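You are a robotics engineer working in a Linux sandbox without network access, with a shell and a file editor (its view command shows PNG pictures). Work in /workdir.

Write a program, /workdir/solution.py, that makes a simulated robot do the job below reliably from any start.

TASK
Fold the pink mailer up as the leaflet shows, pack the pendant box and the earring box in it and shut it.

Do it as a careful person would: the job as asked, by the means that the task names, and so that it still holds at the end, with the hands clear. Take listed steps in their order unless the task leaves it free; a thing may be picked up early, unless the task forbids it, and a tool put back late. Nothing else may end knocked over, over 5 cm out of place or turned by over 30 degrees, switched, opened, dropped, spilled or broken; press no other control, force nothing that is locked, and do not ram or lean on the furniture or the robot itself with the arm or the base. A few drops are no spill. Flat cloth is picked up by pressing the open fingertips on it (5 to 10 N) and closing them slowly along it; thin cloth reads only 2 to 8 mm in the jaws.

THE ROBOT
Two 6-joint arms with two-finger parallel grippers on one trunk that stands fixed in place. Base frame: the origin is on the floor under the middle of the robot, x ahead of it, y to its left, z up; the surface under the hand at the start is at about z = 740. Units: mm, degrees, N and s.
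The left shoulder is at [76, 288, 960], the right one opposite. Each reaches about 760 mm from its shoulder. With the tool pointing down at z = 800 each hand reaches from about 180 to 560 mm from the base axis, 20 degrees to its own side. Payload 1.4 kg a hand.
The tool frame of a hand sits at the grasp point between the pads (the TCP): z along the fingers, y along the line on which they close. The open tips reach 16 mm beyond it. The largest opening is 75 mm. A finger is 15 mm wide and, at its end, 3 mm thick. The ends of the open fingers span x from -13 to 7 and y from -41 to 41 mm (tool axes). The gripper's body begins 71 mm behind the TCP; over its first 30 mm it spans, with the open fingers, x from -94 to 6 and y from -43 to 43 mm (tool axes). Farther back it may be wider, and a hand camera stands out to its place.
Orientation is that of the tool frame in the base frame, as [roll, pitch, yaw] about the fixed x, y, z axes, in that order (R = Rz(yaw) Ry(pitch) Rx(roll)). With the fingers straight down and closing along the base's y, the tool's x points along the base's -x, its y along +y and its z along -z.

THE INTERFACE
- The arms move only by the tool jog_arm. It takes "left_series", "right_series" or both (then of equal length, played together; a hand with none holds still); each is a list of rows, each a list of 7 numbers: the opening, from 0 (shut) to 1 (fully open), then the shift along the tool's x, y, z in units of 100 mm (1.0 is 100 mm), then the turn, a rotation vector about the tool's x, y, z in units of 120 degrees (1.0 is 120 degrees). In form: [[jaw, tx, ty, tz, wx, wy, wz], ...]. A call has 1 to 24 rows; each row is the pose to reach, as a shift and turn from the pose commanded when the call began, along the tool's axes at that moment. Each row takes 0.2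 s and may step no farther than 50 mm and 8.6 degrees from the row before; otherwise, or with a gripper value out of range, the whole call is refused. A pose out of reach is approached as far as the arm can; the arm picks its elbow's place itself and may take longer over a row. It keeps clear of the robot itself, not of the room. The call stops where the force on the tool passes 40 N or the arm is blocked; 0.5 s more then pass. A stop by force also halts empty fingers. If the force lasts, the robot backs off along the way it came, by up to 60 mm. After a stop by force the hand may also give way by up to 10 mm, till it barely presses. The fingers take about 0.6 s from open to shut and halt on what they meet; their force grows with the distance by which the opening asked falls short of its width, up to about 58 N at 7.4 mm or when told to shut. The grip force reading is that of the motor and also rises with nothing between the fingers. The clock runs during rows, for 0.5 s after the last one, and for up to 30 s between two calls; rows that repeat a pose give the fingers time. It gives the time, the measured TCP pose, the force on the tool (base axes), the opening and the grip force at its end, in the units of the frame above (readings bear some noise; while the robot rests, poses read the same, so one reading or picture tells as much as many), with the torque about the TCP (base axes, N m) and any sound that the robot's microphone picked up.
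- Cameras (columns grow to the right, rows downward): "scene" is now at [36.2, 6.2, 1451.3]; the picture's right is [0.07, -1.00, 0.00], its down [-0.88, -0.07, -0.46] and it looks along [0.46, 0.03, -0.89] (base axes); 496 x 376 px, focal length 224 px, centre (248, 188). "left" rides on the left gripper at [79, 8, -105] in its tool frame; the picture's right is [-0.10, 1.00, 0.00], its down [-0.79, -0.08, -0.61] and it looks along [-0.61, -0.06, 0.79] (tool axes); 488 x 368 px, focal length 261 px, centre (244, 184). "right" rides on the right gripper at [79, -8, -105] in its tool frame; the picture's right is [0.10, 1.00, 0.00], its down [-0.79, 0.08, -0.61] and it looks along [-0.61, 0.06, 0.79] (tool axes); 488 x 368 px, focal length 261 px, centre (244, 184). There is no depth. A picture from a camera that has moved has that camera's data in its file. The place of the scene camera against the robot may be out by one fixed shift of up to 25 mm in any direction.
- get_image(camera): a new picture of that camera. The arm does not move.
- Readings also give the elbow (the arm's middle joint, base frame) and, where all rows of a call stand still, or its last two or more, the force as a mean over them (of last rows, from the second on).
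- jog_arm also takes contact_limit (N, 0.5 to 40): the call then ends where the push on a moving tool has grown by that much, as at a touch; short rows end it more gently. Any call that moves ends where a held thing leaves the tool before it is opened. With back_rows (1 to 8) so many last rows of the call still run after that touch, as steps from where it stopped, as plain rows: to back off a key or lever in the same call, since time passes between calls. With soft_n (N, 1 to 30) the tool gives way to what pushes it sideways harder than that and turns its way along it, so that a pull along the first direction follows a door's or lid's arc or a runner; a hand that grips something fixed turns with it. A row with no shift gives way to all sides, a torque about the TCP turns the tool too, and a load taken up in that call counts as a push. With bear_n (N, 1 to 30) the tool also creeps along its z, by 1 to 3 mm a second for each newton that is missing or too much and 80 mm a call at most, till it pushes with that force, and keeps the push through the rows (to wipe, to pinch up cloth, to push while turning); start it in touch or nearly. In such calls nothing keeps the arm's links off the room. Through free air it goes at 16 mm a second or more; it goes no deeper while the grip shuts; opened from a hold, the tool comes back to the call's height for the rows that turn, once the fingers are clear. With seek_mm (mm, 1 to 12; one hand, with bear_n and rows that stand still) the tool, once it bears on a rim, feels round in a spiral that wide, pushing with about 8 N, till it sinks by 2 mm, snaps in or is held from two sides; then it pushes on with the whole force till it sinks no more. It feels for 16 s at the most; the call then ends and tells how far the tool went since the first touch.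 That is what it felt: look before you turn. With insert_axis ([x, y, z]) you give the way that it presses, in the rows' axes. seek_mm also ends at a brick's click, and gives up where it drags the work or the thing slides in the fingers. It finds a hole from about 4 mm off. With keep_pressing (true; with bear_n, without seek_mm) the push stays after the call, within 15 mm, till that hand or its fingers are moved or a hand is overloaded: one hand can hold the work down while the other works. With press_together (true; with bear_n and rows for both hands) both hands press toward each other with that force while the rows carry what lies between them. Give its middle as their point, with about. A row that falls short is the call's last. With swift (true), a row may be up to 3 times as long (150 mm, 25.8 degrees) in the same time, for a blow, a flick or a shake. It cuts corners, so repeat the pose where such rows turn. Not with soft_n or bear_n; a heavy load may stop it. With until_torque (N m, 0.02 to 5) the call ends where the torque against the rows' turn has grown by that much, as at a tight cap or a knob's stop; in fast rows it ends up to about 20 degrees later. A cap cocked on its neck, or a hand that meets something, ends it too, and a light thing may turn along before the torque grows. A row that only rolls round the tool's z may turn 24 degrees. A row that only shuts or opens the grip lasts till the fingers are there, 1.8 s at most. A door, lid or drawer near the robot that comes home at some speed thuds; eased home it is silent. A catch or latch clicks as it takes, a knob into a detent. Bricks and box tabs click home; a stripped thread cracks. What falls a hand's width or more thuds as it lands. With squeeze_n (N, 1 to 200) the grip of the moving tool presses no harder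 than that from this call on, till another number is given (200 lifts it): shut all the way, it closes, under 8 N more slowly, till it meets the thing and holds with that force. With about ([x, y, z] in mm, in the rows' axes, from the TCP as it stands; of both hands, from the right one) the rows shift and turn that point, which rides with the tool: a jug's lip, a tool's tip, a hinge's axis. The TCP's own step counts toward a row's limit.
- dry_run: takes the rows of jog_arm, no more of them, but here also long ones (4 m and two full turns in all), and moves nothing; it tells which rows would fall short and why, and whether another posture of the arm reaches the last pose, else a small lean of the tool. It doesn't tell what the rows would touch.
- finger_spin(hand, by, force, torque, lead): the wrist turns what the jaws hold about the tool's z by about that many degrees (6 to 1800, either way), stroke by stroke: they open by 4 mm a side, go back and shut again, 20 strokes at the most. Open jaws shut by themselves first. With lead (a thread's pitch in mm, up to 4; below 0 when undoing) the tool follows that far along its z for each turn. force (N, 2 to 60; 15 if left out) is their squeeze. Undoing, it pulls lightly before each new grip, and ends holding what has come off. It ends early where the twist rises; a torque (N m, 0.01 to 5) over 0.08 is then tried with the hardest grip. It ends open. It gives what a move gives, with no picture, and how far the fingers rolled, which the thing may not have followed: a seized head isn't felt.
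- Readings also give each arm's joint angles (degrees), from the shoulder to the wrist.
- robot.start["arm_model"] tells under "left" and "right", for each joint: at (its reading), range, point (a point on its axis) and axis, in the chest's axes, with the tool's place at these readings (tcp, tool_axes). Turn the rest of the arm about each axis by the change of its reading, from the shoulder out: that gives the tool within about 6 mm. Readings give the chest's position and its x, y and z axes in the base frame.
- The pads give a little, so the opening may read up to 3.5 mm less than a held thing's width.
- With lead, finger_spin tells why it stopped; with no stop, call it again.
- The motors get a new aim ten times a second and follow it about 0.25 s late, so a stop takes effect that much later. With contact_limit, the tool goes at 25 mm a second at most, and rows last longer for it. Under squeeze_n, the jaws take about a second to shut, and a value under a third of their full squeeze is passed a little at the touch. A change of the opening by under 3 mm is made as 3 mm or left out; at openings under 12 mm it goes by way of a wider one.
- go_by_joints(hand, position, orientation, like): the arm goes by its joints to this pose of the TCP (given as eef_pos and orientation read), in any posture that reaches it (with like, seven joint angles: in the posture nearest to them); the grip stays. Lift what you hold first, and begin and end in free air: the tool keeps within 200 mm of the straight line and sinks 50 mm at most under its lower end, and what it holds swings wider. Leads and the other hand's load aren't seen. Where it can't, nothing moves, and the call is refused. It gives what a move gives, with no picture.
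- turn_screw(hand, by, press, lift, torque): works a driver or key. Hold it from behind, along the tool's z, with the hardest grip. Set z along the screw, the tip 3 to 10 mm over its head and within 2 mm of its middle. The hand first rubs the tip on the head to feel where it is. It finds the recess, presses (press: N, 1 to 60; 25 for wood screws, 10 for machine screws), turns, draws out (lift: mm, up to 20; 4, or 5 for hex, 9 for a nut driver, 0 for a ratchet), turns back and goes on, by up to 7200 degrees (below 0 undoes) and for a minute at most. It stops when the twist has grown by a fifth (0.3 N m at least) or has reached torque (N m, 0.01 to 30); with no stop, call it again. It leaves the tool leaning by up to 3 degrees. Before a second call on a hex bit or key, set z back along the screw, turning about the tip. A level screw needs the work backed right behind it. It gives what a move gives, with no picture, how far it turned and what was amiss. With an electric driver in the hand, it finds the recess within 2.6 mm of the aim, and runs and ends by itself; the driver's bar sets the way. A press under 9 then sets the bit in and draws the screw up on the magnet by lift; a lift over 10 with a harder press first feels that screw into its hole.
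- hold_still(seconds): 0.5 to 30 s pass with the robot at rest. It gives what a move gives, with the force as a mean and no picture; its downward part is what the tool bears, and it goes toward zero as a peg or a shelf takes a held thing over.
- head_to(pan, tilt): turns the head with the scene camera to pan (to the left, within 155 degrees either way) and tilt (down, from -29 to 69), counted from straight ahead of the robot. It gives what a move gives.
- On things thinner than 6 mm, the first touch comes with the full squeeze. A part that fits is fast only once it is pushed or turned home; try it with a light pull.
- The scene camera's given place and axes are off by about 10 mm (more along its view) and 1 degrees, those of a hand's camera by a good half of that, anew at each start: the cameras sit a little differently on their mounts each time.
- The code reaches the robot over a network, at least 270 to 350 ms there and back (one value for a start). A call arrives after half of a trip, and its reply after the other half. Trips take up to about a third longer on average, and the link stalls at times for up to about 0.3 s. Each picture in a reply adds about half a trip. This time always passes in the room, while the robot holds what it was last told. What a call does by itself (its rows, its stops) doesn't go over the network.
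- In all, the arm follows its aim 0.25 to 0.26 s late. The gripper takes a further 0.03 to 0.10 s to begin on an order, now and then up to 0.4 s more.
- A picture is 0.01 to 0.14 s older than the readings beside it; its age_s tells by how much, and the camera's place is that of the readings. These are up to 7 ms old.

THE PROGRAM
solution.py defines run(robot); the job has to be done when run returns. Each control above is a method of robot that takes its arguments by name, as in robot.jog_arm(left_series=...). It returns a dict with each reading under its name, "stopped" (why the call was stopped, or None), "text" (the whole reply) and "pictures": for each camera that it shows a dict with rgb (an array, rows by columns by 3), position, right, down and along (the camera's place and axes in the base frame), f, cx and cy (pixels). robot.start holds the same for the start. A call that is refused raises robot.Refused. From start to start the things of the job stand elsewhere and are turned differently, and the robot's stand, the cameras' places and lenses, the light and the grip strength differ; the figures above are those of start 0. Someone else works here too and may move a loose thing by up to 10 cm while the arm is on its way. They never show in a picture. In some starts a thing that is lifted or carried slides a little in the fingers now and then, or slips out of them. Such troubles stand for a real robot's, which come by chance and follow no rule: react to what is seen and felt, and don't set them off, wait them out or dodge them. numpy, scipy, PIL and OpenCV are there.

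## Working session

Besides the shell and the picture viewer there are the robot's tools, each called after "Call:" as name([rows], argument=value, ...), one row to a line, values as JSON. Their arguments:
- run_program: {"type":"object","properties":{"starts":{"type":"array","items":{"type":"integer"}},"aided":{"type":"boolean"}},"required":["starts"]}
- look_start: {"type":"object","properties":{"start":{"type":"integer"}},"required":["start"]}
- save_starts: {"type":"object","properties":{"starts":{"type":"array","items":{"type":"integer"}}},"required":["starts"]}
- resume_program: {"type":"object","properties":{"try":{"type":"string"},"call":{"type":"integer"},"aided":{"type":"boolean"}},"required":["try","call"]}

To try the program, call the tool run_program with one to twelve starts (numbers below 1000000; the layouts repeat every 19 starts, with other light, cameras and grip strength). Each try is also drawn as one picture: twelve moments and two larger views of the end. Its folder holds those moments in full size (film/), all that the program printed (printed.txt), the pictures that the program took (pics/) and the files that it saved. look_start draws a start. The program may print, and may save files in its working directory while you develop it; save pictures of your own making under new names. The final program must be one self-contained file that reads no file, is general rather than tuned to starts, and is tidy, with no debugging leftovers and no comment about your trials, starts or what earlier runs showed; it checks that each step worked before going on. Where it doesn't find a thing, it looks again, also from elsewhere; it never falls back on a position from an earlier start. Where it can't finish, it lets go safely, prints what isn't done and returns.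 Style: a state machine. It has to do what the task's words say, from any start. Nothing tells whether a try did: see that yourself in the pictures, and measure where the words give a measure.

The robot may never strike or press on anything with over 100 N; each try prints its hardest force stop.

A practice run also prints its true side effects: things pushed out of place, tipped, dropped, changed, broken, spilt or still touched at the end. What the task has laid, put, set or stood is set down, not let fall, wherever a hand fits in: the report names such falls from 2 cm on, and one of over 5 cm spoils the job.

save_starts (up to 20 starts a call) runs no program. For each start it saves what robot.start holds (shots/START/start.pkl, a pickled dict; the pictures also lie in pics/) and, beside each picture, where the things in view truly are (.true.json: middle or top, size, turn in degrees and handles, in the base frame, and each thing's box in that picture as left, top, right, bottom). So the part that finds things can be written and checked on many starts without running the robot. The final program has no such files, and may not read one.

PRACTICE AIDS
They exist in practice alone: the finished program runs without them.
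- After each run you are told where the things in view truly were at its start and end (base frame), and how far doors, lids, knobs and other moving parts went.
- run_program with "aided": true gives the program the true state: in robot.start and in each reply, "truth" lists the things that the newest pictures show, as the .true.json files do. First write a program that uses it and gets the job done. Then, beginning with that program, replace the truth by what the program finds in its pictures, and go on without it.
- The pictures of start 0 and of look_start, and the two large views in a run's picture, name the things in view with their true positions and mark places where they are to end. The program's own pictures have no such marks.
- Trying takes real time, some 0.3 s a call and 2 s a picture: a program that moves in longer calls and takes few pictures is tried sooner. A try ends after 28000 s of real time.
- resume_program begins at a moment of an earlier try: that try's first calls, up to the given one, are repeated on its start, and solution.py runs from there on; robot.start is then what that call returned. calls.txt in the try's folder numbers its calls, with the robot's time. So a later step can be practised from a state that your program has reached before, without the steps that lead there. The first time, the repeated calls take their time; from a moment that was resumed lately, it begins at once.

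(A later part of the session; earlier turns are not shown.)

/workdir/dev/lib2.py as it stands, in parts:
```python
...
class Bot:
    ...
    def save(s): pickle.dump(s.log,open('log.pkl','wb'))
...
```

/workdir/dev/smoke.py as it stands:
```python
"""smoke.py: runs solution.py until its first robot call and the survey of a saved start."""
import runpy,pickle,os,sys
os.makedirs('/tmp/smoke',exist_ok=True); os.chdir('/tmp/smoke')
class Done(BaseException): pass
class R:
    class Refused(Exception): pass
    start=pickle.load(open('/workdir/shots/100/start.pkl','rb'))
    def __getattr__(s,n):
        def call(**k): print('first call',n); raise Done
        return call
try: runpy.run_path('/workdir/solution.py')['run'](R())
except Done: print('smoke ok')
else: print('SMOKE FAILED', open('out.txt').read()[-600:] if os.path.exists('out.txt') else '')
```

Call:
run_program(starts=[219,220,222,224,226,228,230,233,234,240])

```text
start 219: the program ran to its end; ended at 1492 s after 598 calls; force stops 0; side effects: none; picture: runs/151_start219/film.png
truly, at the start (base frame, mm): pink mailer middle [434.0, 232.0, 741.0], turned -92.0 degrees; pendant box middle [509.0, -93.0, 757.0], turned -23.0 degrees; pink mailer inside top [438.0, 231.0, 743.0], turned -92.0 degrees; earring box middle [468.0, -189.0, 757.0], turned -23.0 degrees; pink mailer front wall middle [349.0, 234.0, 741.0], turned to 0.0 degrees (shut 90.0, open 0.0); pink mailer left front ear middle [354.0, 343.0, 741.0], turned to -0.0 degrees (shut 90.0, open 0.0); pink mailer right front ear middle [347.0, 126.0, 741.0], turned to -0.0 degrees (shut 90.0, open 0.0); pink mailer left outer wall middle [438.0, 351.0, 741.0], turned to -0.0 degrees (shut 90.0, open 0.0); pink mailer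 right outer wall middle [430.0, 112.0, 741.0], turned to -0.0 degrees (shut 90.0, open 0.0); pink mailer left wall top middle [439.0, 386.0, 741.0], turned to 0.0 degrees (shut 90.0, open 0.0); pink mailer right wall top middle [429.0, 77.0, 741.0], turned to 0.0 degrees (shut 90.0, open 0.0); pink mailer back wall middle [520.0, 229.0, 741.0], turned to -0.0 degrees (shut 90.0, open 0.0); pink mailer left inner wall middle [440.0, 421.0, 741.0], turned to 0.0 degrees (shut 90.0, open 0.0); pink mailer right inner wall middle [428.0, 43.0, 741.0], turned to 0.0 degrees (shut 90.0, open 0.0); pink mailer left back ear middle [522.0, 338.0, 741.0], turned to 0.0 degrees (shut 90.0, open 0.0); pink mailer right back ear middle [515.0, 120.0, 741.0], turned to 0.0 degrees (shut 90.0, open 0.0)
truly, at the end (base frame, mm): pink mailer middle [427.0, 122.0, 741.0], turned -89.0 degrees; pink mailer left wall top middle [425.0, 207.0, 805.0], turned to 83.3 degrees (shut 90.0, open 0.0); pink mailer left front ear middle [395.0, 206.0, 772.0], turned to 89.5 degrees (shut 90.0, open 0.0); pink mailer left outer wall middle [425.0, 210.0, 773.0], turned to 89.6 degrees (shut 90.0, open 0.0); pink mailer left inner wall middle [425.0, 203.0, 774.0], turned to 96.0 degrees (shut 90.0, open 0.0); pink mailer left lid wing middle [427.0, 197.0, 779.0], turned to 95.3 degrees (shut 90.0, open 0.0); pink mailer lid middle [428.0, 122.0, 802.0], turned to 91.3 degrees (shut 90.0, open 0.0); pink mailer front wall middle [373.0, 121.0, 773.0], turned to 89.4 degrees (shut 90.0, open 0.0); pink mailer tuck flap middle [376.0, 121.0, 772.0], turned to 88.2 degrees (shut 90.0, open 0.0); pink mailer back wall middle [481.0, 123.0, 773.0], turned to 91.0 degrees (shut 90.0, open 0.0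); order board middle [489.0, -139.0, 744.0], turned -23.0 degrees; pink mailer right wall top middle [429.0, 37.0, 804.0], turned to 92.6 degrees (shut 90.0, open 0.0); pink mailer right inner wall middle [429.0, 41.0, 773.0], turned to 86.8 degrees (shut 90.0, open 0.0); pink mailer right outer wall middle [429.0, 33.0, 773.0], turned to 89.6 degrees (shut 90.0, open 0.0)
truly, parts that move: pink mailer front wall turns from 90 (shut) to 0 (open) degrees: 0 at the start, 0 to 89.8 on the way, 89.4 at the end; pink mailer left front ear turns from 90 (shut) to 0 (open) degrees: -0 at the start, -1.5 to 165.8 on the way, 89.5 at the end; pink mailer right front ear turns from 90 (shut) to 0 (open) degrees: -0 at the start, -0 to 164.3 on the way, 89.5 at the end; pink mailer left outer wall turns from 90 (shut) to 0 (open) degrees: -0 at the start, -0 to 90.4 on the way, 89.6 at the end; pink mailer right outer wall turns from 90 (shut) to 0 (open) degrees: -0 at the start, -0.7 to 90.4 on the way, 89.6 at the end; pink mailer left wall top turns from 90 (shut) to 0 (open) degrees: 0 at the start, -0.4 to 99.3 on the way, 83.3 at the end; pink mailer right wall top turns from 90 (shut) to 0 (open) degrees: 0 at the start, -0.6 to 98.8 on the way, 92.6 at the end; pink mailer back wall turns from 90 (shut) to 0 (open) degrees: -0 at the start, -0.1 to 162.6 on the way, 91 at the end
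The mailer is folded, packed and shut.

start 220: the program ran to its end; ended at 1473 s after 586 calls; force stops 0; side effects: none; picture: runs/151_start220/film.png
truly, at the start (base frame, mm): pink mailer middle [300.0, 146.0, 741.0], turned -86.0 degrees; pendant box middle [386.0, -269.0, 757.0], turned 70.0 degrees; pink mailer inside top [304.0, 146.0, 743.0], turned -86.0 degrees; earring box middle [485.0, -305.0, 757.0], turned 70.0 degrees; pink mailer back wall middle [386.0, 152.0, 741.0], turned to -0.0 degrees (shut 90.0, open 0.0); pink mailer left back ear middle [376.0, 261.0, 741.0], turned to 0.0 degrees (shut 90.0, open 0.0); pink mailer lid middle [469.0, 159.0, 741.0], turned to -0.0 degrees (shut 90.0, open 0.0); pink mailer right back ear middle [393.0, 44.0, 741.0], turned to 0.0 degrees (shut 90.0, open 0.0); pink mailer left outer wall middle [291.0, 265.0, 741.0], turned to -0.0 degrees (shut 90.0, open 0.0); pink mailer right outer wall middle [310.0, 26.0, 741.0], turned to -0.0 degrees (shut 90.0, open 0.0); pink mailer front wall middle [215.0, 139.0, 741.0], turned to 0.0 degrees (shut 90.0, open 0.0); pink mailer left lid wing middle [462.0, 259.0, 741.0], turned to 0.0 degrees (shut 90.0, open 0.0); pink mailer right lid wing middle [477.0, 59.0, 741.0], turned to 0.0 degrees (shut 90.0, open 0.0); pink mailer left wall top middle [288.0, 300.0, 741.0], turned to 0.0 degrees (shut 90.0, open 0.0); pink mailer right wall top middle [312.0, -9.0, 741.0], turned to 0.0 degrees (shut 90.0, open 0.0); pink mailer left front ear middle [208.0, 248.0, 741.0], turned to -0.0 degrees (shut 90.0, open 0.0)
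truly, at the end (base frame, mm): order board middle [433.0, -286.0, 744.0], turned 70.0 degrees; pink mailer left wall top middle [402.0, 207.0, 805.0], turned to 84.0 degrees (shut 90.0, open 0.0); pink mailer left front ear middle [372.0, 205.0, 772.0], turned to 89.5 degrees (shut 90.0, open 0.0); pink mailer left outer wall middle [402.0, 210.0, 773.0], turned to 89.6 degrees (shut 90.0, open 0.0); pink mailer left inner wall middle [403.0, 203.0, 774.0], turned to 95.3 degrees (shut 90.0, open 0.0); pink mailer left lid wing middle [404.0, 197.0, 779.0], turned to 94.2 degrees (shut 90.0, open 0.0); pink mailer lid middle [408.0, 122.0, 802.0], turned to 91.2 degrees (shut 90.0, open 0.0); pink mailer front wall middle [353.0, 118.0, 773.0], turned to 89.3 degrees (shut 90.0, open 0.0); pink mailer tuck flap middle [356.0, 119.0, 772.0], turned to 88.4 degrees (shut 90.0, open 0.0); pink mailer back wall middle [461.0, 125.0, 773.0], turned to 91.1 degrees (shut 90.0, open 0.0); pink mailer right wall top middle [413.0, 37.0, 805.0], turned to 85.9 degrees (shut 90.0, open 0.0); pink mailer right inner wall middle [413.0, 41.0, 774.0], turned to 93.4 degrees (shut 90.0, open 0.0); pink mailer right outer wall middle [413.0, 33.0, 773.0], turned to 89.6 degrees (shut 90.0, open 0.0)
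truly, parts that move: pink mailer back wall turns from 90 (shut) to 0 (open) degrees: -0 at the start, -0.1 to 162.5 on the way, 91.1 at the end; pink mailer left back ear turns from 90 (shut) to 0 (open) degrees: 0 at the start, -78.4 to 166.9 on the way, 89.5 at the end; pink mailer lid turns from 90 (shut) to 0 (open) degrees: -0 at the start, -23.5 to 91.5 on the way, 91.2 at the end; pink mailer right back ear turns from 90 (shut) to 0 (open) degrees: 0 at the start, -78.4 to 157 on the way, 90 at the end; pink mailer left outer wall turns from 90 (shut) to 0 (open) degrees: -0 at the start, -0 to 90.4 on the way, 89.6 at the end; pink mailer right outer wall turns from 90 (shut) to 0 (open) degrees: -0 at the start, -0.9 to 90.4 on the way, 89.6 at the end; pink mailer front wall turns from 90 (shut) to 0 (open) degrees: 0 at the start, 0 to 89.8 on the way, 89.3 at the end; pink mailer left lid wing turns from 90 (shut) to 0 (open) degrees: 0 at the start, -22.9 to 172 on the way, 94.2 at the end
Could not pack the earring box: the earring box is not where it was.
The mailer is folded, packed and shut.

start 222: the program ran to its end; ended at 1506 s after 614 calls; force stops 0; side effects: none; picture: runs/151_start222/film.png
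truly, at the start (base frame, mm): pink mailer middle [338.0, 166.0, 741.0], turned -113.0 degrees; pendant box middle [403.0, -161.0, 757.0], turned 126.0 degrees; pink mailer inside top [342.0, 164.0, 743.0], turned -113.0 degrees; earring box middle [487.0, -99.0, 757.0], turned 126.0 degrees; pink mailer front wall middle [260.0, 200.0, 741.0], turned to 0.0 degrees (shut 90.0, open 0.0); pink mailer left outer wall middle [386.0, 276.0, 741.0], turned to -0.0 degrees (shut 90.0, open 0.0); pink mailer back wall middle [417.0, 132.0, 741.0], turned to -0.0 degrees (shut 90.0, open 0.0); pink mailer left front ear middle [304.0, 299.0, 741.0], turned to -0.0 degrees (shut 90.0, open 0.0); pink mailer left wall top middle [400.0, 308.0, 741.0], turned to 0.0 degrees (shut 90.0, open 0.0); pink mailer left back ear middle [459.0, 232.0, 741.0], turned to 0.0 degrees (shut 90.0, open 0.0); pink mailer right outer wall middle [291.0, 56.0, 741.0], turned to -0.0 degrees (shut 90.0, open 0.0); pink mailer right front ear middle [218.0, 100.0, 741.0], turned to -0.0 degrees (shut 90.0, open 0.0); pink mailer left inner wall middle [414.0, 339.0, 741.0], turned to 0.0 degrees (shut 90.0, open 0.0); pink mailer right back ear middle [372.0, 33.0, 741.0], turned to 0.0 degrees (shut 90.0, open 0.0); pink mailer right wall top middle [277.0, 24.0, 741.0], turned to 0.0 degrees (shut 90.0, open 0.0); pink mailer lid middle [494.0, 98.0, 741.0], turned to -0.0 degrees (shut 90.0, open 0.0)
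truly, at the end (base frame, mm): pink mailer left wall top middle [427.0, 215.0, 805.0], turned to 84.0 degrees (shut 90.0, open 0.0); pink mailer left outer wall middle [427.0, 218.0, 773.0], turned to 89.6 degrees (shut 90.0, open 0.0); pink mailer left inner wall middle [426.0, 211.0, 774.0], turned to 95.3 degrees (shut 90.0, open 0.0); pink mailer left lid wing middle [427.0, 204.0, 779.0], turned to 96.5 degrees (shut 90.0, open 0.0); pink mailer lid middle [423.0, 130.0, 802.0], turned to 91.5 degrees (shut 90.0, open 0.0); pink mailer front wall middle [369.0, 132.0, 773.0], turned to 89.4 degrees (shut 90.0, open 0.0); pink mailer tuck flap middle [372.0, 132.0, 772.0], turned to 88.1 degrees (shut 90.0, open 0.0); order board middle [443.0, -131.0, 744.0], turned 126.0 degrees; pink mailer back wall middle [476.0, 127.0, 773.0], turned to 91.0 degrees (shut 90.0, open 0.0); pink mailer right wall top middle [419.0, 44.0, 805.0], turned to 87.1 degrees (shut 90.0, open 0.0); pink mailer right inner wall middle [419.0, 48.0, 774.0], turned to 92.2 degrees (shut 90.0, open 0.0); pink mailer right outer wall middle [419.0, 41.0, 773.0], turned to 89.6 degrees (shut 90.0, open 0.0)
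truly, parts that move: pink mailer front wall turns from 90 (shut) to 0 (open) degrees: 0 at the start, 0 to 89.8 on the way, 89.4 at the end; pink mailer left outer wall turns from 90 (shut) to 0 (open) degrees: -0 at the start, -0 to 90.4 on the way, 89.6 at the end; pink mailer back wall turns from 90 (shut) to 0 (open) degrees: -0 at the start, -0.1 to 162.5 on the way, 91 at the end; pink mailer left front ear turns from 90 (shut) to 0 (open) degrees: -0 at the start, -1.5 to 167.1 on the way, 89.5 at the end; pink mailer left wall top turns from 90 (shut) to 0 (open) degrees: 0 at the start, -0.1 to 99.3 on the way, 84 at the end; pink mailer left back ear turns from 90 (shut) to 0 (open) degrees: 0 at the start, -78.3 to 168.2 on the way, 89.5 at the end; pink mailer right outer wall turns from 90 (shut) to 0 (open) degrees: -0 at the start, -0.9 to 90.4 on the way, 89.6 at the end; pink mailer right front ear turns from 90 (shut) to 0 (open) degrees: -0 at the start, -0 to 165.7 on the way, 89.5 at the end
The mailer is folded, packed and shut.

start 224: the program ran to its end; ended at 1591 s after 662 calls; force stops 0; side effects: none; picture: runs/151_start224/film.png
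truly, at the start (base frame, mm): pink mailer middle [313.0, 165.0, 741.0], turned -103.0 degrees; pendant box middle [444.0, -217.0, 757.0], turned -135.0 degrees; pink mailer inside top [316.0, 164.0, 743.0], turned -103.0 degrees; earring box middle [369.0, -144.0, 757.0], turned -135.0 degrees; pink mailer back wall middle [396.0, 145.0, 741.0], turned to -0.0 degrees (shut 90.0, open 0.0); pink mailer left outer wall middle [340.0, 281.0, 741.0], turned to -0.0 degrees (shut 90.0, open 0.0); pink mailer left back ear middle [420.0, 251.0, 741.0], turned to 0.0 degrees (shut 90.0, open 0.0); pink mailer front wall middle [230.0, 185.0, 741.0], turned to 0.0 degrees (shut 90.0, open 0.0); pink mailer left wall top middle [349.0, 315.0, 741.0], turned to 0.0 degrees (shut 90.0, open 0.0); pink mailer left front ear middle [256.0, 290.0, 741.0], turned to -0.0 degrees (shut 90.0, open 0.0); pink mailer lid middle [477.0, 125.0, 741.0], turned to -0.0 degrees (shut 90.0, open 0.0); pink mailer right back ear middle [369.0, 39.0, 741.0], turned to 0.0 degrees (shut 90.0, open 0.0); pink mailer right outer wall middle [285.0, 48.0, 741.0], turned to -0.0 degrees (shut 90.0, open 0.0); pink mailer left lid wing middle [501.0, 223.0, 741.0], turned to 0.0 degrees (shut 90.0, open 0.0); pink mailer left inner wall middle [357.0, 349.0, 741.0], turned to 0.0 degrees (shut 90.0, open 0.0); pink mailer right front ear middle [205.0, 79.0, 741.0], turned to -0.0 degrees (shut 90.0, open 0.0)
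truly, at the end (base frame, mm): pink mailer left wall top middle [418.0, 195.0, 805.0], turned to 82.1 degrees (shut 90.0, open 0.0); pink mailer left outer wall middle [418.0, 198.0, 773.0], turned to 89.6 degrees (shut 90.0, open 0.0); order board middle [408.0, -182.0, 744.0], turned -135.0 degrees; pink mailer lid middle [420.0, 110.0, 802.0], turned to 91.2 degrees (shut 90.0, open 0.0); pink mailer front wall middle [365.0, 109.0, 773.0], turned to 89.4 degrees (shut 90.0, open 0.0); pink mailer right wall top middle [420.0, 24.0, 805.0], turned to 86.4 degrees (shut 90.0, open 0.0); pink mailer right inner wall middle [420.0, 28.0, 774.0], turned to 93.9 degrees (shut 90.0, open 0.0); pink mailer right outer wall middle [420.0, 21.0, 773.0], turned to 89.6 degrees (shut 90.0, open 0.0)
truly, parts that move: pink mailer back wall turns from 90 (shut) to 0 (open) degrees: -0 at the start, -0.1 to 162.2 on the way, 91 at the end; pink mailer left outer wall turns from 90 (shut) to 0 (open) degrees: -0 at the start, -0 to 90.4 on the way, 89.6 at the end; pink mailer left back ear turns from 90 (shut) to 0 (open) degrees: 0 at the start, -77.1 to 167.2 on the way, 89.5 at the end; pink mailer front wall turns from 90 (shut) to 0 (open) degrees: 0 at the start, 0 to 89.8 on the way, 89.4 at the end; pink mailer left wall top turns from 90 (shut) to 0 (open) degrees: 0 at the start, -0.1 to 99.2 on the way, 82.1 at the end; pink mailer left front ear turns from 90 (shut) to 0 (open) degrees: -0 at the start, -1.5 to 166.2 on the way, 89.5 at the end; pink mailer lid turns from 90 (shut) to 0 (open) degrees: -0 at the start, -13 to 91.5 on the way, 91.2 at the end; pink mailer right back ear turns from 90 (shut) to 0 (open) degrees: 0 at the start, -77.1 to 157.2 on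 the way, 89.5 at the end
Could not lift the front wall: the mailer is not where it was.
The mailer is folded, packed and shut.

start 226: the program ran to its end; ended at 1456 s after 595 calls; force stops 0; side effects: none; picture: runs/151_start226/film.png
truly, at the start (base frame, mm): pink mailer middle [356.0, 166.0, 741.0], turned -114.0 degrees; pendant box middle [406.0, -163.0, 757.0], turned -72.0 degrees; pink mailer inside top [360.0, 164.0, 743.0], turned -114.0 degrees; earring box middle [306.0, -195.0, 757.0], turned -72.0 degrees; pink mailer back wall middle [434.0, 131.0, 741.0], turned to -0.0 degrees (shut 90.0, open 0.0); pink mailer front wall middle [278.0, 201.0, 741.0], turned to 0.0 degrees (shut 90.0, open 0.0); pink mailer right outer wall middle [306.0, 57.0, 741.0], turned to -0.0 degrees (shut 90.0, open 0.0); order board middle [358.0, -178.0, 744.0], turned -72.0 degrees; pink mailer right back ear middle [388.0, 32.0, 741.0], turned to 0.0 degrees (shut 90.0, open 0.0); pink mailer left outer wall middle [406.0, 275.0, 741.0], turned to -0.0 degrees (shut 90.0, open 0.0); pink mailer right front ear middle [234.0, 102.0, 741.0], turned to -0.0 degrees (shut 90.0, open 0.0); pink mailer left back ear middle [477.0, 230.0, 741.0], turned to 0.0 degrees (shut 90.0, open 0.0); pink mailer right wall top middle [292.0, 25.0, 741.0], turned to 0.0 degrees (shut 90.0, open 0.0); pink mailer left front ear middle [324.0, 300.0, 741.0], turned to -0.0 degrees (shut 90.0, open 0.0); pink mailer right inner wall middle [278.0, -6.0, 741.0], turned to 0.0 degrees (shut 90.0, open 0.0); pink mailer left wall top middle [420.0, 307.0, 741.0], turned to 0.0 degrees (shut 90.0, open 0.0)
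truly, at the end (base frame, mm): pink mailer left wall top middle [406.0, 213.0, 805.0], turned to 83.6 degrees (shut 90.0, open 0.0); pink mailer left outer wall middle [406.0, 217.0, 773.0], turned to 89.6 degrees (shut 90.0, open 0.0); pink mailer left inner wall middle [407.0, 209.0, 774.0], turned to 95.7 degrees (shut 90.0, open 0.0); pink mailer left lid wing middle [409.0, 203.0, 779.0], turned to 94.8 degrees (shut 90.0, open 0.0); order board middle [358.0, -178.0, 744.0], turned -72.0 degrees; pink mailer lid middle [414.0, 128.0, 802.0], turned to 91.3 degrees (shut 90.0, open 0.0); pink mailer front wall middle [360.0, 124.0, 773.0], turned to 89.4 degrees (shut 90.0, open 0.0); pink mailer tuck flap middle [363.0, 124.0, 772.0], turned to 88.2 degrees (shut 90.0, open 0.0); pink mailer back wall middle [467.0, 133.0, 773.0], turned to 91.0 degrees (shut 90.0, open 0.0); pink mailer right wall top middle [421.0, 44.0, 805.0], turned to 85.4 degrees (shut 90.0, open 0.0); pink mailer right inner wall middle [421.0, 47.0, 774.0], turned to 94.0 degrees (shut 90.0, open 0.0); pink mailer right outer wall middle [422.0, 40.0, 773.0], turned to 89.6 degrees (shut 90.0, open 0.0)
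truly, parts that move: pink mailer back wall turns from 90 (shut) to 0 (open) degrees: -0 at the start, -0.1 to 162.6 on the way, 91 at the end; pink mailer front wall turns from 90 (shut) to 0 (open) degrees: 0 at the start, 0 to 90.3 on the way, 89.4 at the end; pink mailer right outer wall turns from 90 (shut) to 0 (open) degrees: -0 at the start, -0.4 to 90.4 on the way, 89.6 at the end; pink mailer right back ear turns from 90 (shut) to 0 (open) degrees: 0 at the start, -78.7 to 157.6 on the way, 89.5 at the end; pink mailer left outer wall turns from 90 (shut) to 0 (open) degrees: -0 at the start, -0 to 90.4 on the way, 89.6 at the end; pink mailer right front ear turns from 90 (shut) to 0 (open) degrees: -0 at the start, -0 to 162.6 on the way, 89.5 at the end; pink mailer left back ear turns from 90 (shut) to 0 (open) degrees: 0 at the start, -78.7 to 170.2 on the way, 89.5 at the end; pink mailer right wall top turns from 90 (shut) to 0 (open) degrees: 0 at the start, -0.6 to 98.9 on the way, 85.4 at the end
The mailer is folded, packed and shut.

start 228: the program ran to its end; ended at 1492 s after 617 calls; force stops 0; side effects: none; picture: runs/151_start228/film.png
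truly, at the start (base frame, mm): pink mailer middle [287.0, 135.0, 741.0], turned -109.0 degrees; pendant box middle [367.0, -197.0, 757.0], turned 11.0 degrees; pink mailer inside top [291.0, 134.0, 743.0], turned -109.0 degrees; earring box middle [387.0, -300.0, 757.0], turned 11.0 degrees; pink mailer back wall middle [368.0, 107.0, 741.0], turned to -0.0 degrees (shut 90.0, open 0.0); pink mailer right back ear middle [332.0, 5.0, 741.0], turned to 0.0 degrees (shut 90.0, open 0.0); pink mailer right inner wall middle [226.0, -44.0, 741.0], turned to 0.0 degrees (shut 90.0, open 0.0); pink mailer right outer wall middle [248.0, 21.0, 741.0], turned to -0.0 degrees (shut 90.0, open 0.0); pink mailer front wall middle [207.0, 162.0, 741.0], turned to 0.0 degrees (shut 90.0, open 0.0); pink mailer left back ear middle [402.0, 210.0, 741.0], turned to 0.0 degrees (shut 90.0, open 0.0); pink mailer left outer wall middle [326.0, 248.0, 741.0], turned to -0.0 degrees (shut 90.0, open 0.0); pink mailer right wall top middle [237.0, -12.0, 741.0], turned to 0.0 degrees (shut 90.0, open 0.0); pink mailer lid middle [448.0, 80.0, 741.0], turned to -0.0 degrees (shut 90.0, open 0.0); order board middle [377.0, -246.0, 744.0], turned 11.0 degrees; pink mailer right lid wing middle [415.0, -15.0, 741.0], turned to 0.0 degrees (shut 90.0, open 0.0); pink mailer left front ear middle [243.0, 265.0, 741.0], turned to -0.0 degrees (shut 90.0, open 0.0)
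truly, at the end (base frame, mm): order board middle [376.0, -246.0, 744.0], turned 11.0 degrees; pink mailer left wall top middle [420.0, 193.0, 805.0], turned to 83.8 degrees (shut 90.0, open 0.0); pink mailer left outer wall middle [419.0, 196.0, 773.0], turned to 89.6 degrees (shut 90.0, open 0.0); pink mailer left inner wall middle [420.0, 189.0, 774.0], turned to 95.5 degrees (shut 90.0, open 0.0); pink mailer left lid wing middle [422.0, 183.0, 779.0], turned to 95.1 degrees (shut 90.0, open 0.0); pink mailer lid middle [425.0, 108.0, 802.0], turned to 91.2 degrees (shut 90.0, open 0.0); pink mailer front wall middle [371.0, 104.0, 773.0], turned to 89.3 degrees (shut 90.0, open 0.0); pink mailer tuck flap middle [374.0, 105.0, 772.0], turned to 88.4 degrees (shut 90.0, open 0.0); pink mailer back wall middle [478.0, 111.0, 773.0], turned to 91.0 degrees (shut 90.0, open 0.0); pink mailer right wall top middle [430.0, 23.0, 805.0], turned to 85.7 degrees (shut 90.0, open 0.0); pink mailer right inner wall middle [430.0, 26.0, 774.0], turned to 94.7 degrees (shut 90.0, open 0.0); pink mailer right outer wall middle [431.0, 19.0, 773.0], turned to 89.6 degrees (shut 90.0, open 0.0)
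truly, parts that move: pink mailer back wall turns from 90 (shut) to 0 (open) degrees: -0 at the start, -0.1 to 162.5 on the way, 91 at the end; pink mailer right back ear turns from 90 (shut) to 0 (open) degrees: 0 at the start, -78.4 to 159.1 on the way, 89.5 at the end; pink mailer right inner wall turns from 90 (shut) to 0 (open) degrees: 0 at the start, 0 to 110.9 on the way, 94.7 at the end; pink mailer right outer wall turns from 90 (shut) to 0 (open) degrees: -0 at the start, -0.7 to 90.4 on the way, 89.6 at the end; pink mailer front wall turns from 90 (shut) to 0 (open) degrees: 0 at the start, 0 to 89.7 on the way, 89.3 at the end; pink mailer left back ear turns from 90 (shut) to 0 (open) degrees: 0 at the start, -78.4 to 165.6 on the way, 89.5 at the end; pink mailer left outer wall turns from 90 (shut) to 0 (open) degrees: -0 at the start, -0 to 90.4 on the way, 89.6 at the end; pink mailer right wall top turns from 90 (shut) to 0 (open) degrees: 0 at the start, -0.7 to 98.8 on the way, 85.7 at the end
The mailer is folded, packed and shut.

start 230: the program ran to its end; ended at 1515 s after 624 calls; force stops 0; side effects: none; picture: runs/151_start230/film.png
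truly, at the start (base frame, mm): pink mailer middle [387.0, 190.0, 741.0], turned -100.0 degrees; pendant box middle [508.0, -114.0, 757.0], turned -38.0 degrees; pink mailer inside top [391.0, 190.0, 743.0], turned -100.0 degrees; earring box middle [443.0, -197.0, 757.0], turned -38.0 degrees; pink mailer front wall middle [303.0, 204.0, 741.0], turned to 0.0 degrees (shut 90.0, open 0.0); pink mailer left front ear middle [322.0, 311.0, 741.0], turned to -0.0 degrees (shut 90.0, open 0.0); pink mailer right front ear middle [286.0, 97.0, 741.0], turned to -0.0 degrees (shut 90.0, open 0.0); pink mailer left outer wall middle [407.0, 308.0, 741.0], turned to -0.0 degrees (shut 90.0, open 0.0); pink mailer right outer wall middle [367.0, 72.0, 741.0], turned to -0.0 degrees (shut 90.0, open 0.0); pink mailer back wall middle [471.0, 176.0, 741.0], turned to -0.0 degrees (shut 90.0, open 0.0); pink mailer left wall top middle [413.0, 343.0, 741.0], turned to 0.0 degrees (shut 90.0, open 0.0); pink mailer right wall top middle [361.0, 37.0, 741.0], turned to 0.0 degrees (shut 90.0, open 0.0); pink mailer left back ear middle [488.0, 283.0, 741.0], turned to 0.0 degrees (shut 90.0, open 0.0); pink mailer right back ear middle [452.0, 69.0, 741.0], turned to 0.0 degrees (shut 90.0, open 0.0); pink mailer left inner wall middle [418.0, 377.0, 741.0], turned to 0.0 degrees (shut 90.0, open 0.0); pink mailer right inner wall middle [355.0, 4.0, 741.0], turned to 0.0 degrees (shut 90.0, open 0.0)
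truly, at the end (base frame, mm): pink mailer middle [417.0, 115.0, 741.0], turned -90.0 degrees; pink mailer left wall top middle [418.0, 200.0, 805.0], turned to 82.7 degrees (shut 90.0, open 0.0); pink mailer left front ear middle [387.0, 200.0, 772.0], turned to 89.5 degrees (shut 90.0, open 0.0); pink mailer left outer wall middle [418.0, 203.0, 773.0], turned to 89.6 degrees (shut 90.0, open 0.0); pink mailer left inner wall middle [418.0, 196.0, 774.0], turned to 96.6 degrees (shut 90.0, open 0.0); pink mailer left lid wing middle [419.0, 190.0, 779.0], turned to 93.2 degrees (shut 90.0, open 0.0); pink mailer lid middle [418.0, 115.0, 802.0], turned to 91.4 degrees (shut 90.0, open 0.0); pink mailer front wall middle [363.0, 115.0, 773.0], turned to 89.4 degrees (shut 90.0, open 0.0); pink mailer tuck flap middle [366.0, 115.0, 772.0], turned to 88.2 degrees (shut 90.0, open 0.0); order board middle [477.0, -153.0, 744.0], turned -38.0 degrees; pink mailer back wall middle [471.0, 114.0, 773.0], turned to 91.0 degrees (shut 90.0, open 0.0); pink mailer right wall top middle [417.0, 29.0, 805.0], turned to 86.7 degrees (shut 90.0, open 0.0); pink mailer right inner wall middle [417.0, 33.0, 774.0], turned to 92.9 degrees (shut 90.0, open 0.0); pink mailer right outer wall middle [417.0, 26.0, 773.0], turned to 89.6 degrees (shut 90.0, open 0.0)
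truly, parts that move: pink mailer front wall turns from 90 (shut) to 0 (open) degrees: 0 at the start, 0 to 89.8 on the way, 89.4 at the end; pink mailer left front ear turns from 90 (shut) to 0 (open) degrees: -0 at the start, -1.5 to 163.9 on the way, 89.5 at the end; pink mailer right front ear turns from 90 (shut) to 0 (open) degrees: -0 at the start, -0 to 164.7 on the way, 89.5 at the end; pink mailer left outer wall turns from 90 (shut) to 0 (open) degrees: -0 at the start, -0 to 90.4 on the way, 89.6 at the end; pink mailer right outer wall turns from 90 (shut) to 0 (open) degrees: -0 at the start, -0.9 to 90.4 on the way, 89.6 at the end; pink mailer back wall turns from 90 (shut) to 0 (open) degrees: -0 at the start, -0.1 to 162.7 on the way, 91 at the end; pink mailer left wall top turns from 90 (shut) to 0 (open) degrees: 0 at the start, -0.1 to 99.2 on the way, 82.7 at the end; pink mailer right wall top turns from 90 (shut) to 0 (open) degrees: 0 at the start, -0.7 to 98.8 on the way, 86.7 at the end
The mailer is folded, packed and shut.

start 233: the program ran to its end; ended at 1518 s after 652 calls; force stops 0; side effects: none; picture: runs/151_start233/film.png
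truly, at the start (base frame, mm): pink mailer middle [367.0, 188.0, 741.0], turned -124.0 degrees; pendant box middle [294.0, -219.0, 757.0], turned 175.0 degrees; pink mailer inside top [370.0, 186.0, 743.0], turned -124.0 degrees; earring box middle [304.0, -114.0, 757.0], turned 175.0 degrees; pink mailer front wall middle [296.0, 235.0, 741.0], turned to 0.0 degrees (shut 90.0, open 0.0); pink mailer back wall middle [438.0, 140.0, 741.0], turned to -0.0 degrees (shut 90.0, open 0.0); pink mailer right outer wall middle [300.0, 88.0, 741.0], turned to -0.0 degrees (shut 90.0, open 0.0); pink mailer right front ear middle [237.0, 144.0, 741.0], turned to -0.0 degrees (shut 90.0, open 0.0); pink mailer left outer wall middle [434.0, 288.0, 741.0], turned to -0.0 degrees (shut 90.0, open 0.0); pink mailer left front ear middle [358.0, 325.0, 741.0], turned to -0.0 degrees (shut 90.0, open 0.0); pink mailer right back ear middle [377.0, 51.0, 741.0], turned to 0.0 degrees (shut 90.0, open 0.0); order board middle [299.0, -169.0, 744.0], turned 175.0 degrees; pink mailer right wall top middle [281.0, 59.0, 741.0], turned to 0.0 degrees (shut 90.0, open 0.0); pink mailer left back ear middle [497.0, 232.0, 741.0], turned to 0.0 degrees (shut 90.0, open 0.0); pink mailer left wall top middle [453.0, 317.0, 741.0], turned to 0.0 degrees (shut 90.0, open 0.0); pink mailer right inner wall middle [262.0, 31.0, 741.0], turned to 0.0 degrees (shut 90.0, open 0.0)
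truly, at the end (base frame, mm): pink mailer left wall top middle [427.0, 194.0, 805.0], turned to 82.8 degrees (shut 90.0, open 0.0); pink mailer left front ear middle [397.0, 192.0, 772.0], turned to 89.5 degrees (shut 90.0, open 0.0); pink mailer left outer wall middle [427.0, 197.0, 773.0], turned to 89.6 degrees (shut 90.0, open 0.0); pink mailer left inner wall middle [428.0, 190.0, 774.0], turned to 96.5 degrees (shut 90.0, open 0.0); pink mailer left lid wing middle [429.0, 184.0, 779.0], turned to 93.7 degrees (shut 90.0, open 0.0); order board middle [299.0, -169.0, 744.0], turned 175.0 degrees; pink mailer lid middle [433.0, 109.0, 802.0], turned to 91.3 degrees (shut 90.0, open 0.0); pink mailer front wall middle [378.0, 106.0, 773.0], turned to 89.4 degrees (shut 90.0, open 0.0); pink mailer tuck flap middle [381.0, 106.0, 772.0], turned to 88.3 degrees (shut 90.0, open 0.0); pink mailer back wall middle [485.0, 112.0, 773.0], turned to 91.0 degrees (shut 90.0, open 0.0); pink mailer right wall top middle [437.0, 24.0, 805.0], turned to 84.4 degrees (shut 90.0, open 0.0); pink mailer right inner wall middle [437.0, 28.0, 774.0], turned to 94.9 degrees (shut 90.0, open 0.0); pink mailer right outer wall middle [437.0, 20.0, 773.0], turned to 89.6 degrees (shut 90.0, open 0.0)
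truly, parts that move: pink mailer front wall turns from 90 (shut) to 0 (open) degrees: 0 at the start, 0 to 91.2 on the way, 89.4 at the end; pink mailer back wall turns from 90 (shut) to 0 (open) degrees: -0 at the start, -0.1 to 161.7 on the way, 91 at the end; pink mailer right outer wall turns from 90 (shut) to 0 (open) degrees: -0 at the start, -0.7 to 90.4 on the way, 89.6 at the end; pink mailer right front ear turns from 90 (shut) to 0 (open) degrees: -0 at the start, -0 to 164.5 on the way, 89.5 at the end; pink mailer left outer wall turns from 90 (shut) to 0 (open) degrees: -0 at the start, -0 to 90.4 on the way, 89.6 at the end; pink mailer left front ear turns from 90 (shut) to 0 (open) degrees: -0 at the start, -1.3 to 164.7 on the way, 89.5 at the end; pink mailer right back ear turns from 90 (shut) to 0 (open) degrees: 0 at the start, -75.6 to 156.9 on the way, 89.5 at the end; pink mailer right wall top turns from 90 (shut) to 0 (open) degrees: 0 at the start, -0.6 to 98.6 on the way, 84.4 at the end
Could not move the mailer to work on the back wall: a fingertip has slipped over the card's edge.
The mailer is folded, packed and shut.

start 234: the program ran to its end; ended at 1546 s after 638 calls; force stops 0; side effects: none; picture: runs/151_start234/film.png
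truly, at the start (base frame, mm): pink mailer middle [494.0, 218.0, 741.0], turned -101.0 degrees; pendant box middle [577.0, -188.0, 757.0], turned 157.0 degrees; pink mailer inside top [498.0, 217.0, 743.0], turned -101.0 degrees; earring box middle [618.0, -91.0, 757.0], turned 157.0 degrees; pink mailer left front ear middle [432.0, 341.0, 741.0], turned to -0.0 degrees (shut 90.0, open 0.0); pink mailer left inner wall middle [529.0, 404.0, 741.0], turned to 0.0 degrees (shut 90.0, open 0.0); pink mailer front wall middle [411.0, 234.0, 741.0], turned to 0.0 degrees (shut 90.0, open 0.0); pink mailer left wall top middle [523.0, 370.0, 741.0], turned to 0.0 degrees (shut 90.0, open 0.0); pink mailer left outer wall middle [517.0, 336.0, 741.0], turned to -0.0 degrees (shut 90.0, open 0.0)
truly, at the end (base frame, mm): pink mailer left wall top middle [426.0, 200.0, 805.0], turned to 82.5 degrees (shut 90.0, open 0.0); pink mailer left outer wall middle [427.0, 203.0, 773.0], turned to 89.6 degrees (shut 90.0, open 0.0); pink mailer left inner wall middle [426.0, 196.0, 774.0], turned to 96.8 degrees (shut 90.0, open 0.0); pink mailer left lid wing middle [427.0, 189.0, 779.0], turned to 96.5 degrees (shut 90.0, open 0.0); pink mailer lid middle [425.0, 115.0, 802.0], turned to 91.3 degrees (shut 90.0, open 0.0); pink mailer front wall middle [371.0, 116.0, 773.0], turned to 89.4 degrees (shut 90.0, open 0.0); pink mailer back wall middle [478.0, 114.0, 773.0], turned to 91.0 degrees (shut 90.0, open 0.0); pink mailer right wall top middle [423.0, 30.0, 805.0], turned to 87.2 degrees (shut 90.0, open 0.0); pink mailer right inner wall middle [424.0, 33.0, 774.0], turned to 92.5 degrees (shut 90.0, open 0.0); pink mailer right outer wall middle [423.0, 26.0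, 773.0], turned to 89.6 degrees (shut 90.0, open 0.0); order board middle [597.0, -142.0, 744.0], turned 157.0 degrees
truly, parts that move: pink mailer left front ear turns from 90 (shut) to 0 (open) degrees: -0 at the start, -1.5 to 167.5 on the way, 89.5 at the end; pink mailer left inner wall turns from 90 (shut) to 0 (open) degrees: 0 at the start, -0.1 to 110.5 on the way, 96.8 at the end; pink mailer front wall turns from 90 (shut) to 0 (open) degrees: 0 at the start, -0.2 to 89.7 on the way, 89.4 at the end; pink mailer left wall top turns from 90 (shut) to 0 (open) degrees: 0 at the start, 0 to 99 on the way, 82.5 at the end; pink mailer left outer wall turns from 90 (shut) to 0 (open) degrees: -0 at the start, -0 to 90.4 on the way, 89.6 at the end; pink mailer left back ear turns from 90 (shut) to 0 (open) degrees: 0 at the start, -76.9 to 166.8 on the way, 89.5 at the end; pink mailer right front ear turns from 90 (shut) to 0 (open) degrees: -0 at the start, -0 to 164.6 on the way, 89.5 at the end; pink mailer back wall turns from 90 (shut) to 0 (open) degrees: -0 at the start, -0.1 to 162.1 on the way, 91 at the end
The mailer is folded, packed and shut.

start 240: the program ran to its end; ended at 1565 s after 624 calls; force stops 0; side effects: none; picture: runs/151_start240/film.png
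truly, at the start (base frame, mm): pink mailer middle [290.0, 248.0, 741.0], turned -66.0 degrees; pendant box middle [371.0, -163.0, 757.0], turned -172.0 degrees; pink mailer inside top [293.0, 249.0, 743.0], turned -66.0 degrees; earring box middle [357.0, -59.0, 757.0], turned -172.0 degrees; pink mailer back wall middle [368.0, 282.0, 741.0], turned to -0.0 degrees (shut 90.0, open 0.0); pink mailer right front ear middle [256.0, 114.0, 741.0], turned to -0.0 degrees (shut 90.0, open 0.0); pink mailer right inner wall middle [365.0, 74.0, 741.0], turned to 0.0 degrees (shut 90.0, open 0.0); order board middle [364.0, -114.0, 744.0], turned -172.0 degrees; pink mailer left back ear middle [323.0, 381.0, 741.0], turned to 0.0 degrees (shut 90.0, open 0.0); pink mailer right wall top middle [352.0, 106.0, 741.0], turned to 0.0 degrees (shut 90.0, open 0.0); pink mailer left outer wall middle [242.0, 358.0, 741.0], turned to -0.0 degrees (shut 90.0, open 0.0); pink mailer lid middle [445.0, 316.0, 741.0], turned to -0.0 degrees (shut 90.0, open 0.0); pink mailer right outer wall middle [338.0, 138.0, 741.0], turned to -0.0 degrees (shut 90.0, open 0.0); pink mailer left wall top middle [228.0, 390.0, 741.0], turned to 0.0 degrees (shut 90.0, open 0.0); pink mailer left lid wing middle [405.0, 407.0, 741.0], turned to 0.0 degrees (shut 90.0, open 0.0); pink mailer front wall middle [212.0, 214.0, 741.0], turned to 0.0 degrees (shut 90.0, open 0.0)
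truly, at the end (base frame, mm): pink mailer left wall top middle [430.0, 200.0, 805.0], turned to 83.8 degrees (shut 90.0, open 0.0); pink mailer left outer wall middle [430.0, 203.0, 773.0], turned to 89.6 degrees (shut 90.0, open 0.0); pink mailer left inner wall middle [430.0, 196.0, 774.0], turned to 95.5 degrees (shut 90.0, open 0.0); pink mailer left lid wing middle [431.0, 189.0, 779.0], turned to 97.1 degrees (shut 90.0, open 0.0); pink mailer lid middle [432.0, 115.0, 802.0], turned to 91.2 degrees (shut 90.0, open 0.0); pink mailer front wall middle [377.0, 113.0, 773.0], turned to 89.3 degrees (shut 90.0, open 0.0); pink mailer tuck flap middle [380.0, 113.0, 772.0], turned to 88.4 degrees (shut 90.0, open 0.0); order board middle [364.0, -113.0, 744.0], turned -172.0 degrees; pink mailer back wall middle [485.0, 116.0, 773.0], turned to 91.0 degrees (shut 90.0, open 0.0); pink mailer right wall top middle [433.0, 29.0, 805.0], turned to 89.4 degrees (shut 90.0, open 0.0); pink mailer right inner wall middle [433.0, 33.0, 774.0], turned to 90.0 degrees (shut 90.0, open 0.0); mailer leaflet middle [740.0, 322.0, 873.0], turned -100.0 degrees; pink mailer right outer wall middle [433.0, 26.0, 773.0], turned to 89.6 degrees (shut 90.0, open 0.0)
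truly, parts that move: pink mailer back wall turns from 90 (shut) to 0 (open) degrees: -0 at the start, -0.1 to 160.8 on the way, 91 at the end; pink mailer right front ear turns from 90 (shut) to 0 (open) degrees: -0 at the start, -0 to 165.6 on the way, 89.5 at the end; pink mailer right inner wall turns from 90 (shut) to 0 (open) degrees: 0 at the start, -0.2 to 110.9 on the way, 90 at the end; pink mailer left back ear turns from 90 (shut) to 0 (open) degrees: 0 at the start, -72.4 to 171.7 on the way, 89.5 at the end; pink mailer right wall top turns from 90 (shut) to 0 (open) degrees: 0 at the start, -0.7 to 98.4 on the way, 89.4 at the end; pink mailer left outer wall turns from 90 (shut) to 0 (open) degrees: -0 at the start, -0 to 90.4 on the way, 89.6 at the end; pink mailer lid turns from 90 (shut) to 0 (open) degrees: -0 at the start, -22.9 to 91.5 on the way, 91.2 at the end; pink mailer right outer wall turns from 90 (shut) to 0 (open) degrees: -0 at the start, -0.7 to 90.4 on the way, 89.6 at the end
The mailer is folded, packed and shut.
```

```bash
cd /workdir && python3 - <<'E'
from PIL import Image,ImageDraw
import glob,numpy as np,cv2
runs=sorted(glob.glob('runs/151_start*'))
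out=Image.new('RGB',(5*300,4*200))
def pink(a):
    h=cv2.cvtColor(a,cv2.COLOR_RGB2HSV); return ((h[...,0]>160)|(h[...,0]<3))&(h[...,1]>50)&(h[...,2]>60)
def purple(a):
    h=cv2.cvtColor(a,cv2.COLOR_RGB2HSV); return (h[...,0]>125)&(h[...,0]<152)&(h[...,1]>120)&(h[...,2]>40)
for i,r in enumerate(runs):
    f=sorted(glob.glob(r+'/film/*.png'))[-1]; im=Image.open(f).convert('RGB'); a=np.array(im); m=pink(a); m[:150]=0
    n,l,st,c=cv2.connectedComponentsWithStats(m.astype('uint8')); k=1+st[1:,4].argmax(); x,y=c[k]
    t=im.crop((int(x-60),int(y-50),int(x+150),int(y+90))).resize((300,200),Image.LANCZOS); ImageDraw.Draw(t).text((3,3),r[-3:],fill=(255,255,0)); out.paste(t,((i%5)*300,(i//5)*400))
    ps=[p for p in sorted(glob.glob(r+'/pics/*.png'),key=lambda p:int(p.split('/')[-1].split('_')[0])) if 'scene' not in p][-19:-5]
    p=max(ps,key=lambda p:purple(np.array(Image.open(p).convert('RGB'))).sum()); im=Image.open(p).convert('RGB'); m=purple(np.array(im)); ys,xs=np.nonzero(m); x,y=np.median(xs),np.median(ys)
    t=im.crop((int(x-135),int(y-90),int(x+135),int(y+90))).resize((300,200),Image.LANCZOS); out.paste(t,((i%5)*300,(i//5)*400+200))
out.save('/tmp/end151.png')
E
```

```text
(no output)
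```

View /tmp/end151.png

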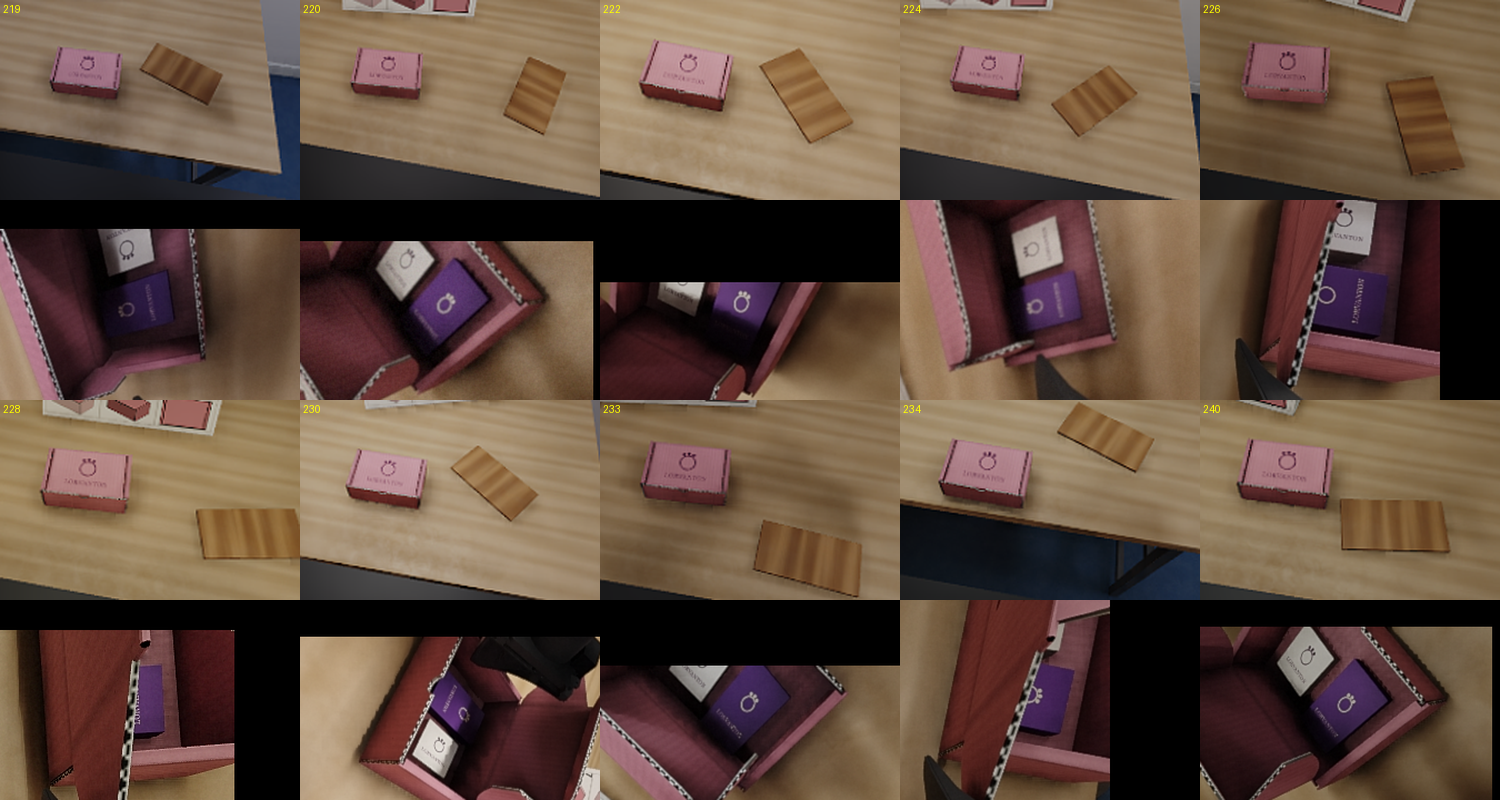

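```bash
cd /workdir && md5sum solution.py old/final_151.py && wc -l solution.py && python3 dev/smoke.py; ls; ls -d */ | head -50; grep -n -i -E "truth|aided|open\(|pickle|imwrite|\.save\(|start [0-9]|earlier run|trial|debug|TODO" solution.py | head -20
```

```text
8d4d4824925b79d26e8e0617c7f25f74  solution.py
8d4d4824925b79d26e8e0617c7f25f74  old/final_151.py
2546 solution.py
first call jog_arm
smoke ok
__pycache__
dev
old
pics
runs
shots
solution.py
src
start0
v
__pycache__/
dev/
old/
pics/
runs/
shots/
src/
start0/
v/
```

```bash
cd /workdir && cat dev/s.sh; ls -d *151* */*151* 2>/dev/null | head -30
```

```text
#!/bin/bash
# s.sh run [context]: troubles of each try
cd /workdir; for R in $(ls -d runs/$1_* | sort -V); do echo "== $R: $(grep -E '^[0-9]+ ' $R/out.txt | tail -1 | cut -c1-60) $(tail -2 $R/out.txt | tr '\n' ' ' | cut -c1-110)"; python3 - $R/out.txt <<'P'
import sys,re,collections
last='';c=collections.Counter()
for l in open(sys.argv[1]):
    m=re.match(r'(\d+) (.*) \[call (\d+)',l)
    if m:
        c[m[2]]+=1
        if c[m[2]]>1+m[2].startswith('pack'): print('   again',m[1],m[2])
        last=m[1]
    elif re.match(r'Could|Traceback|\w*Error',l) or l.startswith('TEXT') and 'left the tool' not in l: print('  ',last,l.strip()[:150])
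P
done
old/final_151.py
old/src_151
runs/151_start219
runs/151_start220
runs/151_start222
runs/151_start224
runs/151_start226
runs/151_start228
runs/151_start230
runs/151_start233
runs/151_start234
runs/151_start240
```

```bash
cd /workdir && ls runs/151_start228 runs/151_start228/film; ls runs/151_start228/pics | tail -30; cat runs/151_start228/printed.txt 2>/dev/null | tail -30; for f in runs/151_start228/*.txt; do echo $f; wc -l $f; done
```

```text
runs/151_start228:
calls.txt
film
film.png
pics
printed.txt
solution.py

runs/151_start228/film:
00_0s.png
01_50s.png
02_94s.png
03_165s.png
04_229s.png
05_354s.png
06_497s.png
07_724s.png
08_852s.png
09_1052s.png
10_1230s.png
11_1492s.png
597_right.json
597_right.png
603_left.json
603_left.png
620_left.json
620_left.png
622_left.json
622_left.png
625_left.json
625_left.png
631_left.json
631_left.png
633_left.json
633_left.png
635_left.json
635_left.png
655_left.json
655_left.png
657_left.json
657_left.png
659_left.json
659_left.png
665_left.json
665_left.png
667_left.json
667_left.png
673_right.json
673_right.png
675_right.json
675_right.png
The mailer is folded, packed and shut.
runs/151_start228/calls.txt
617 runs/151_start228/calls.txt
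runs/151_start228/printed.txt
1 runs/151_start228/printed.txt
```

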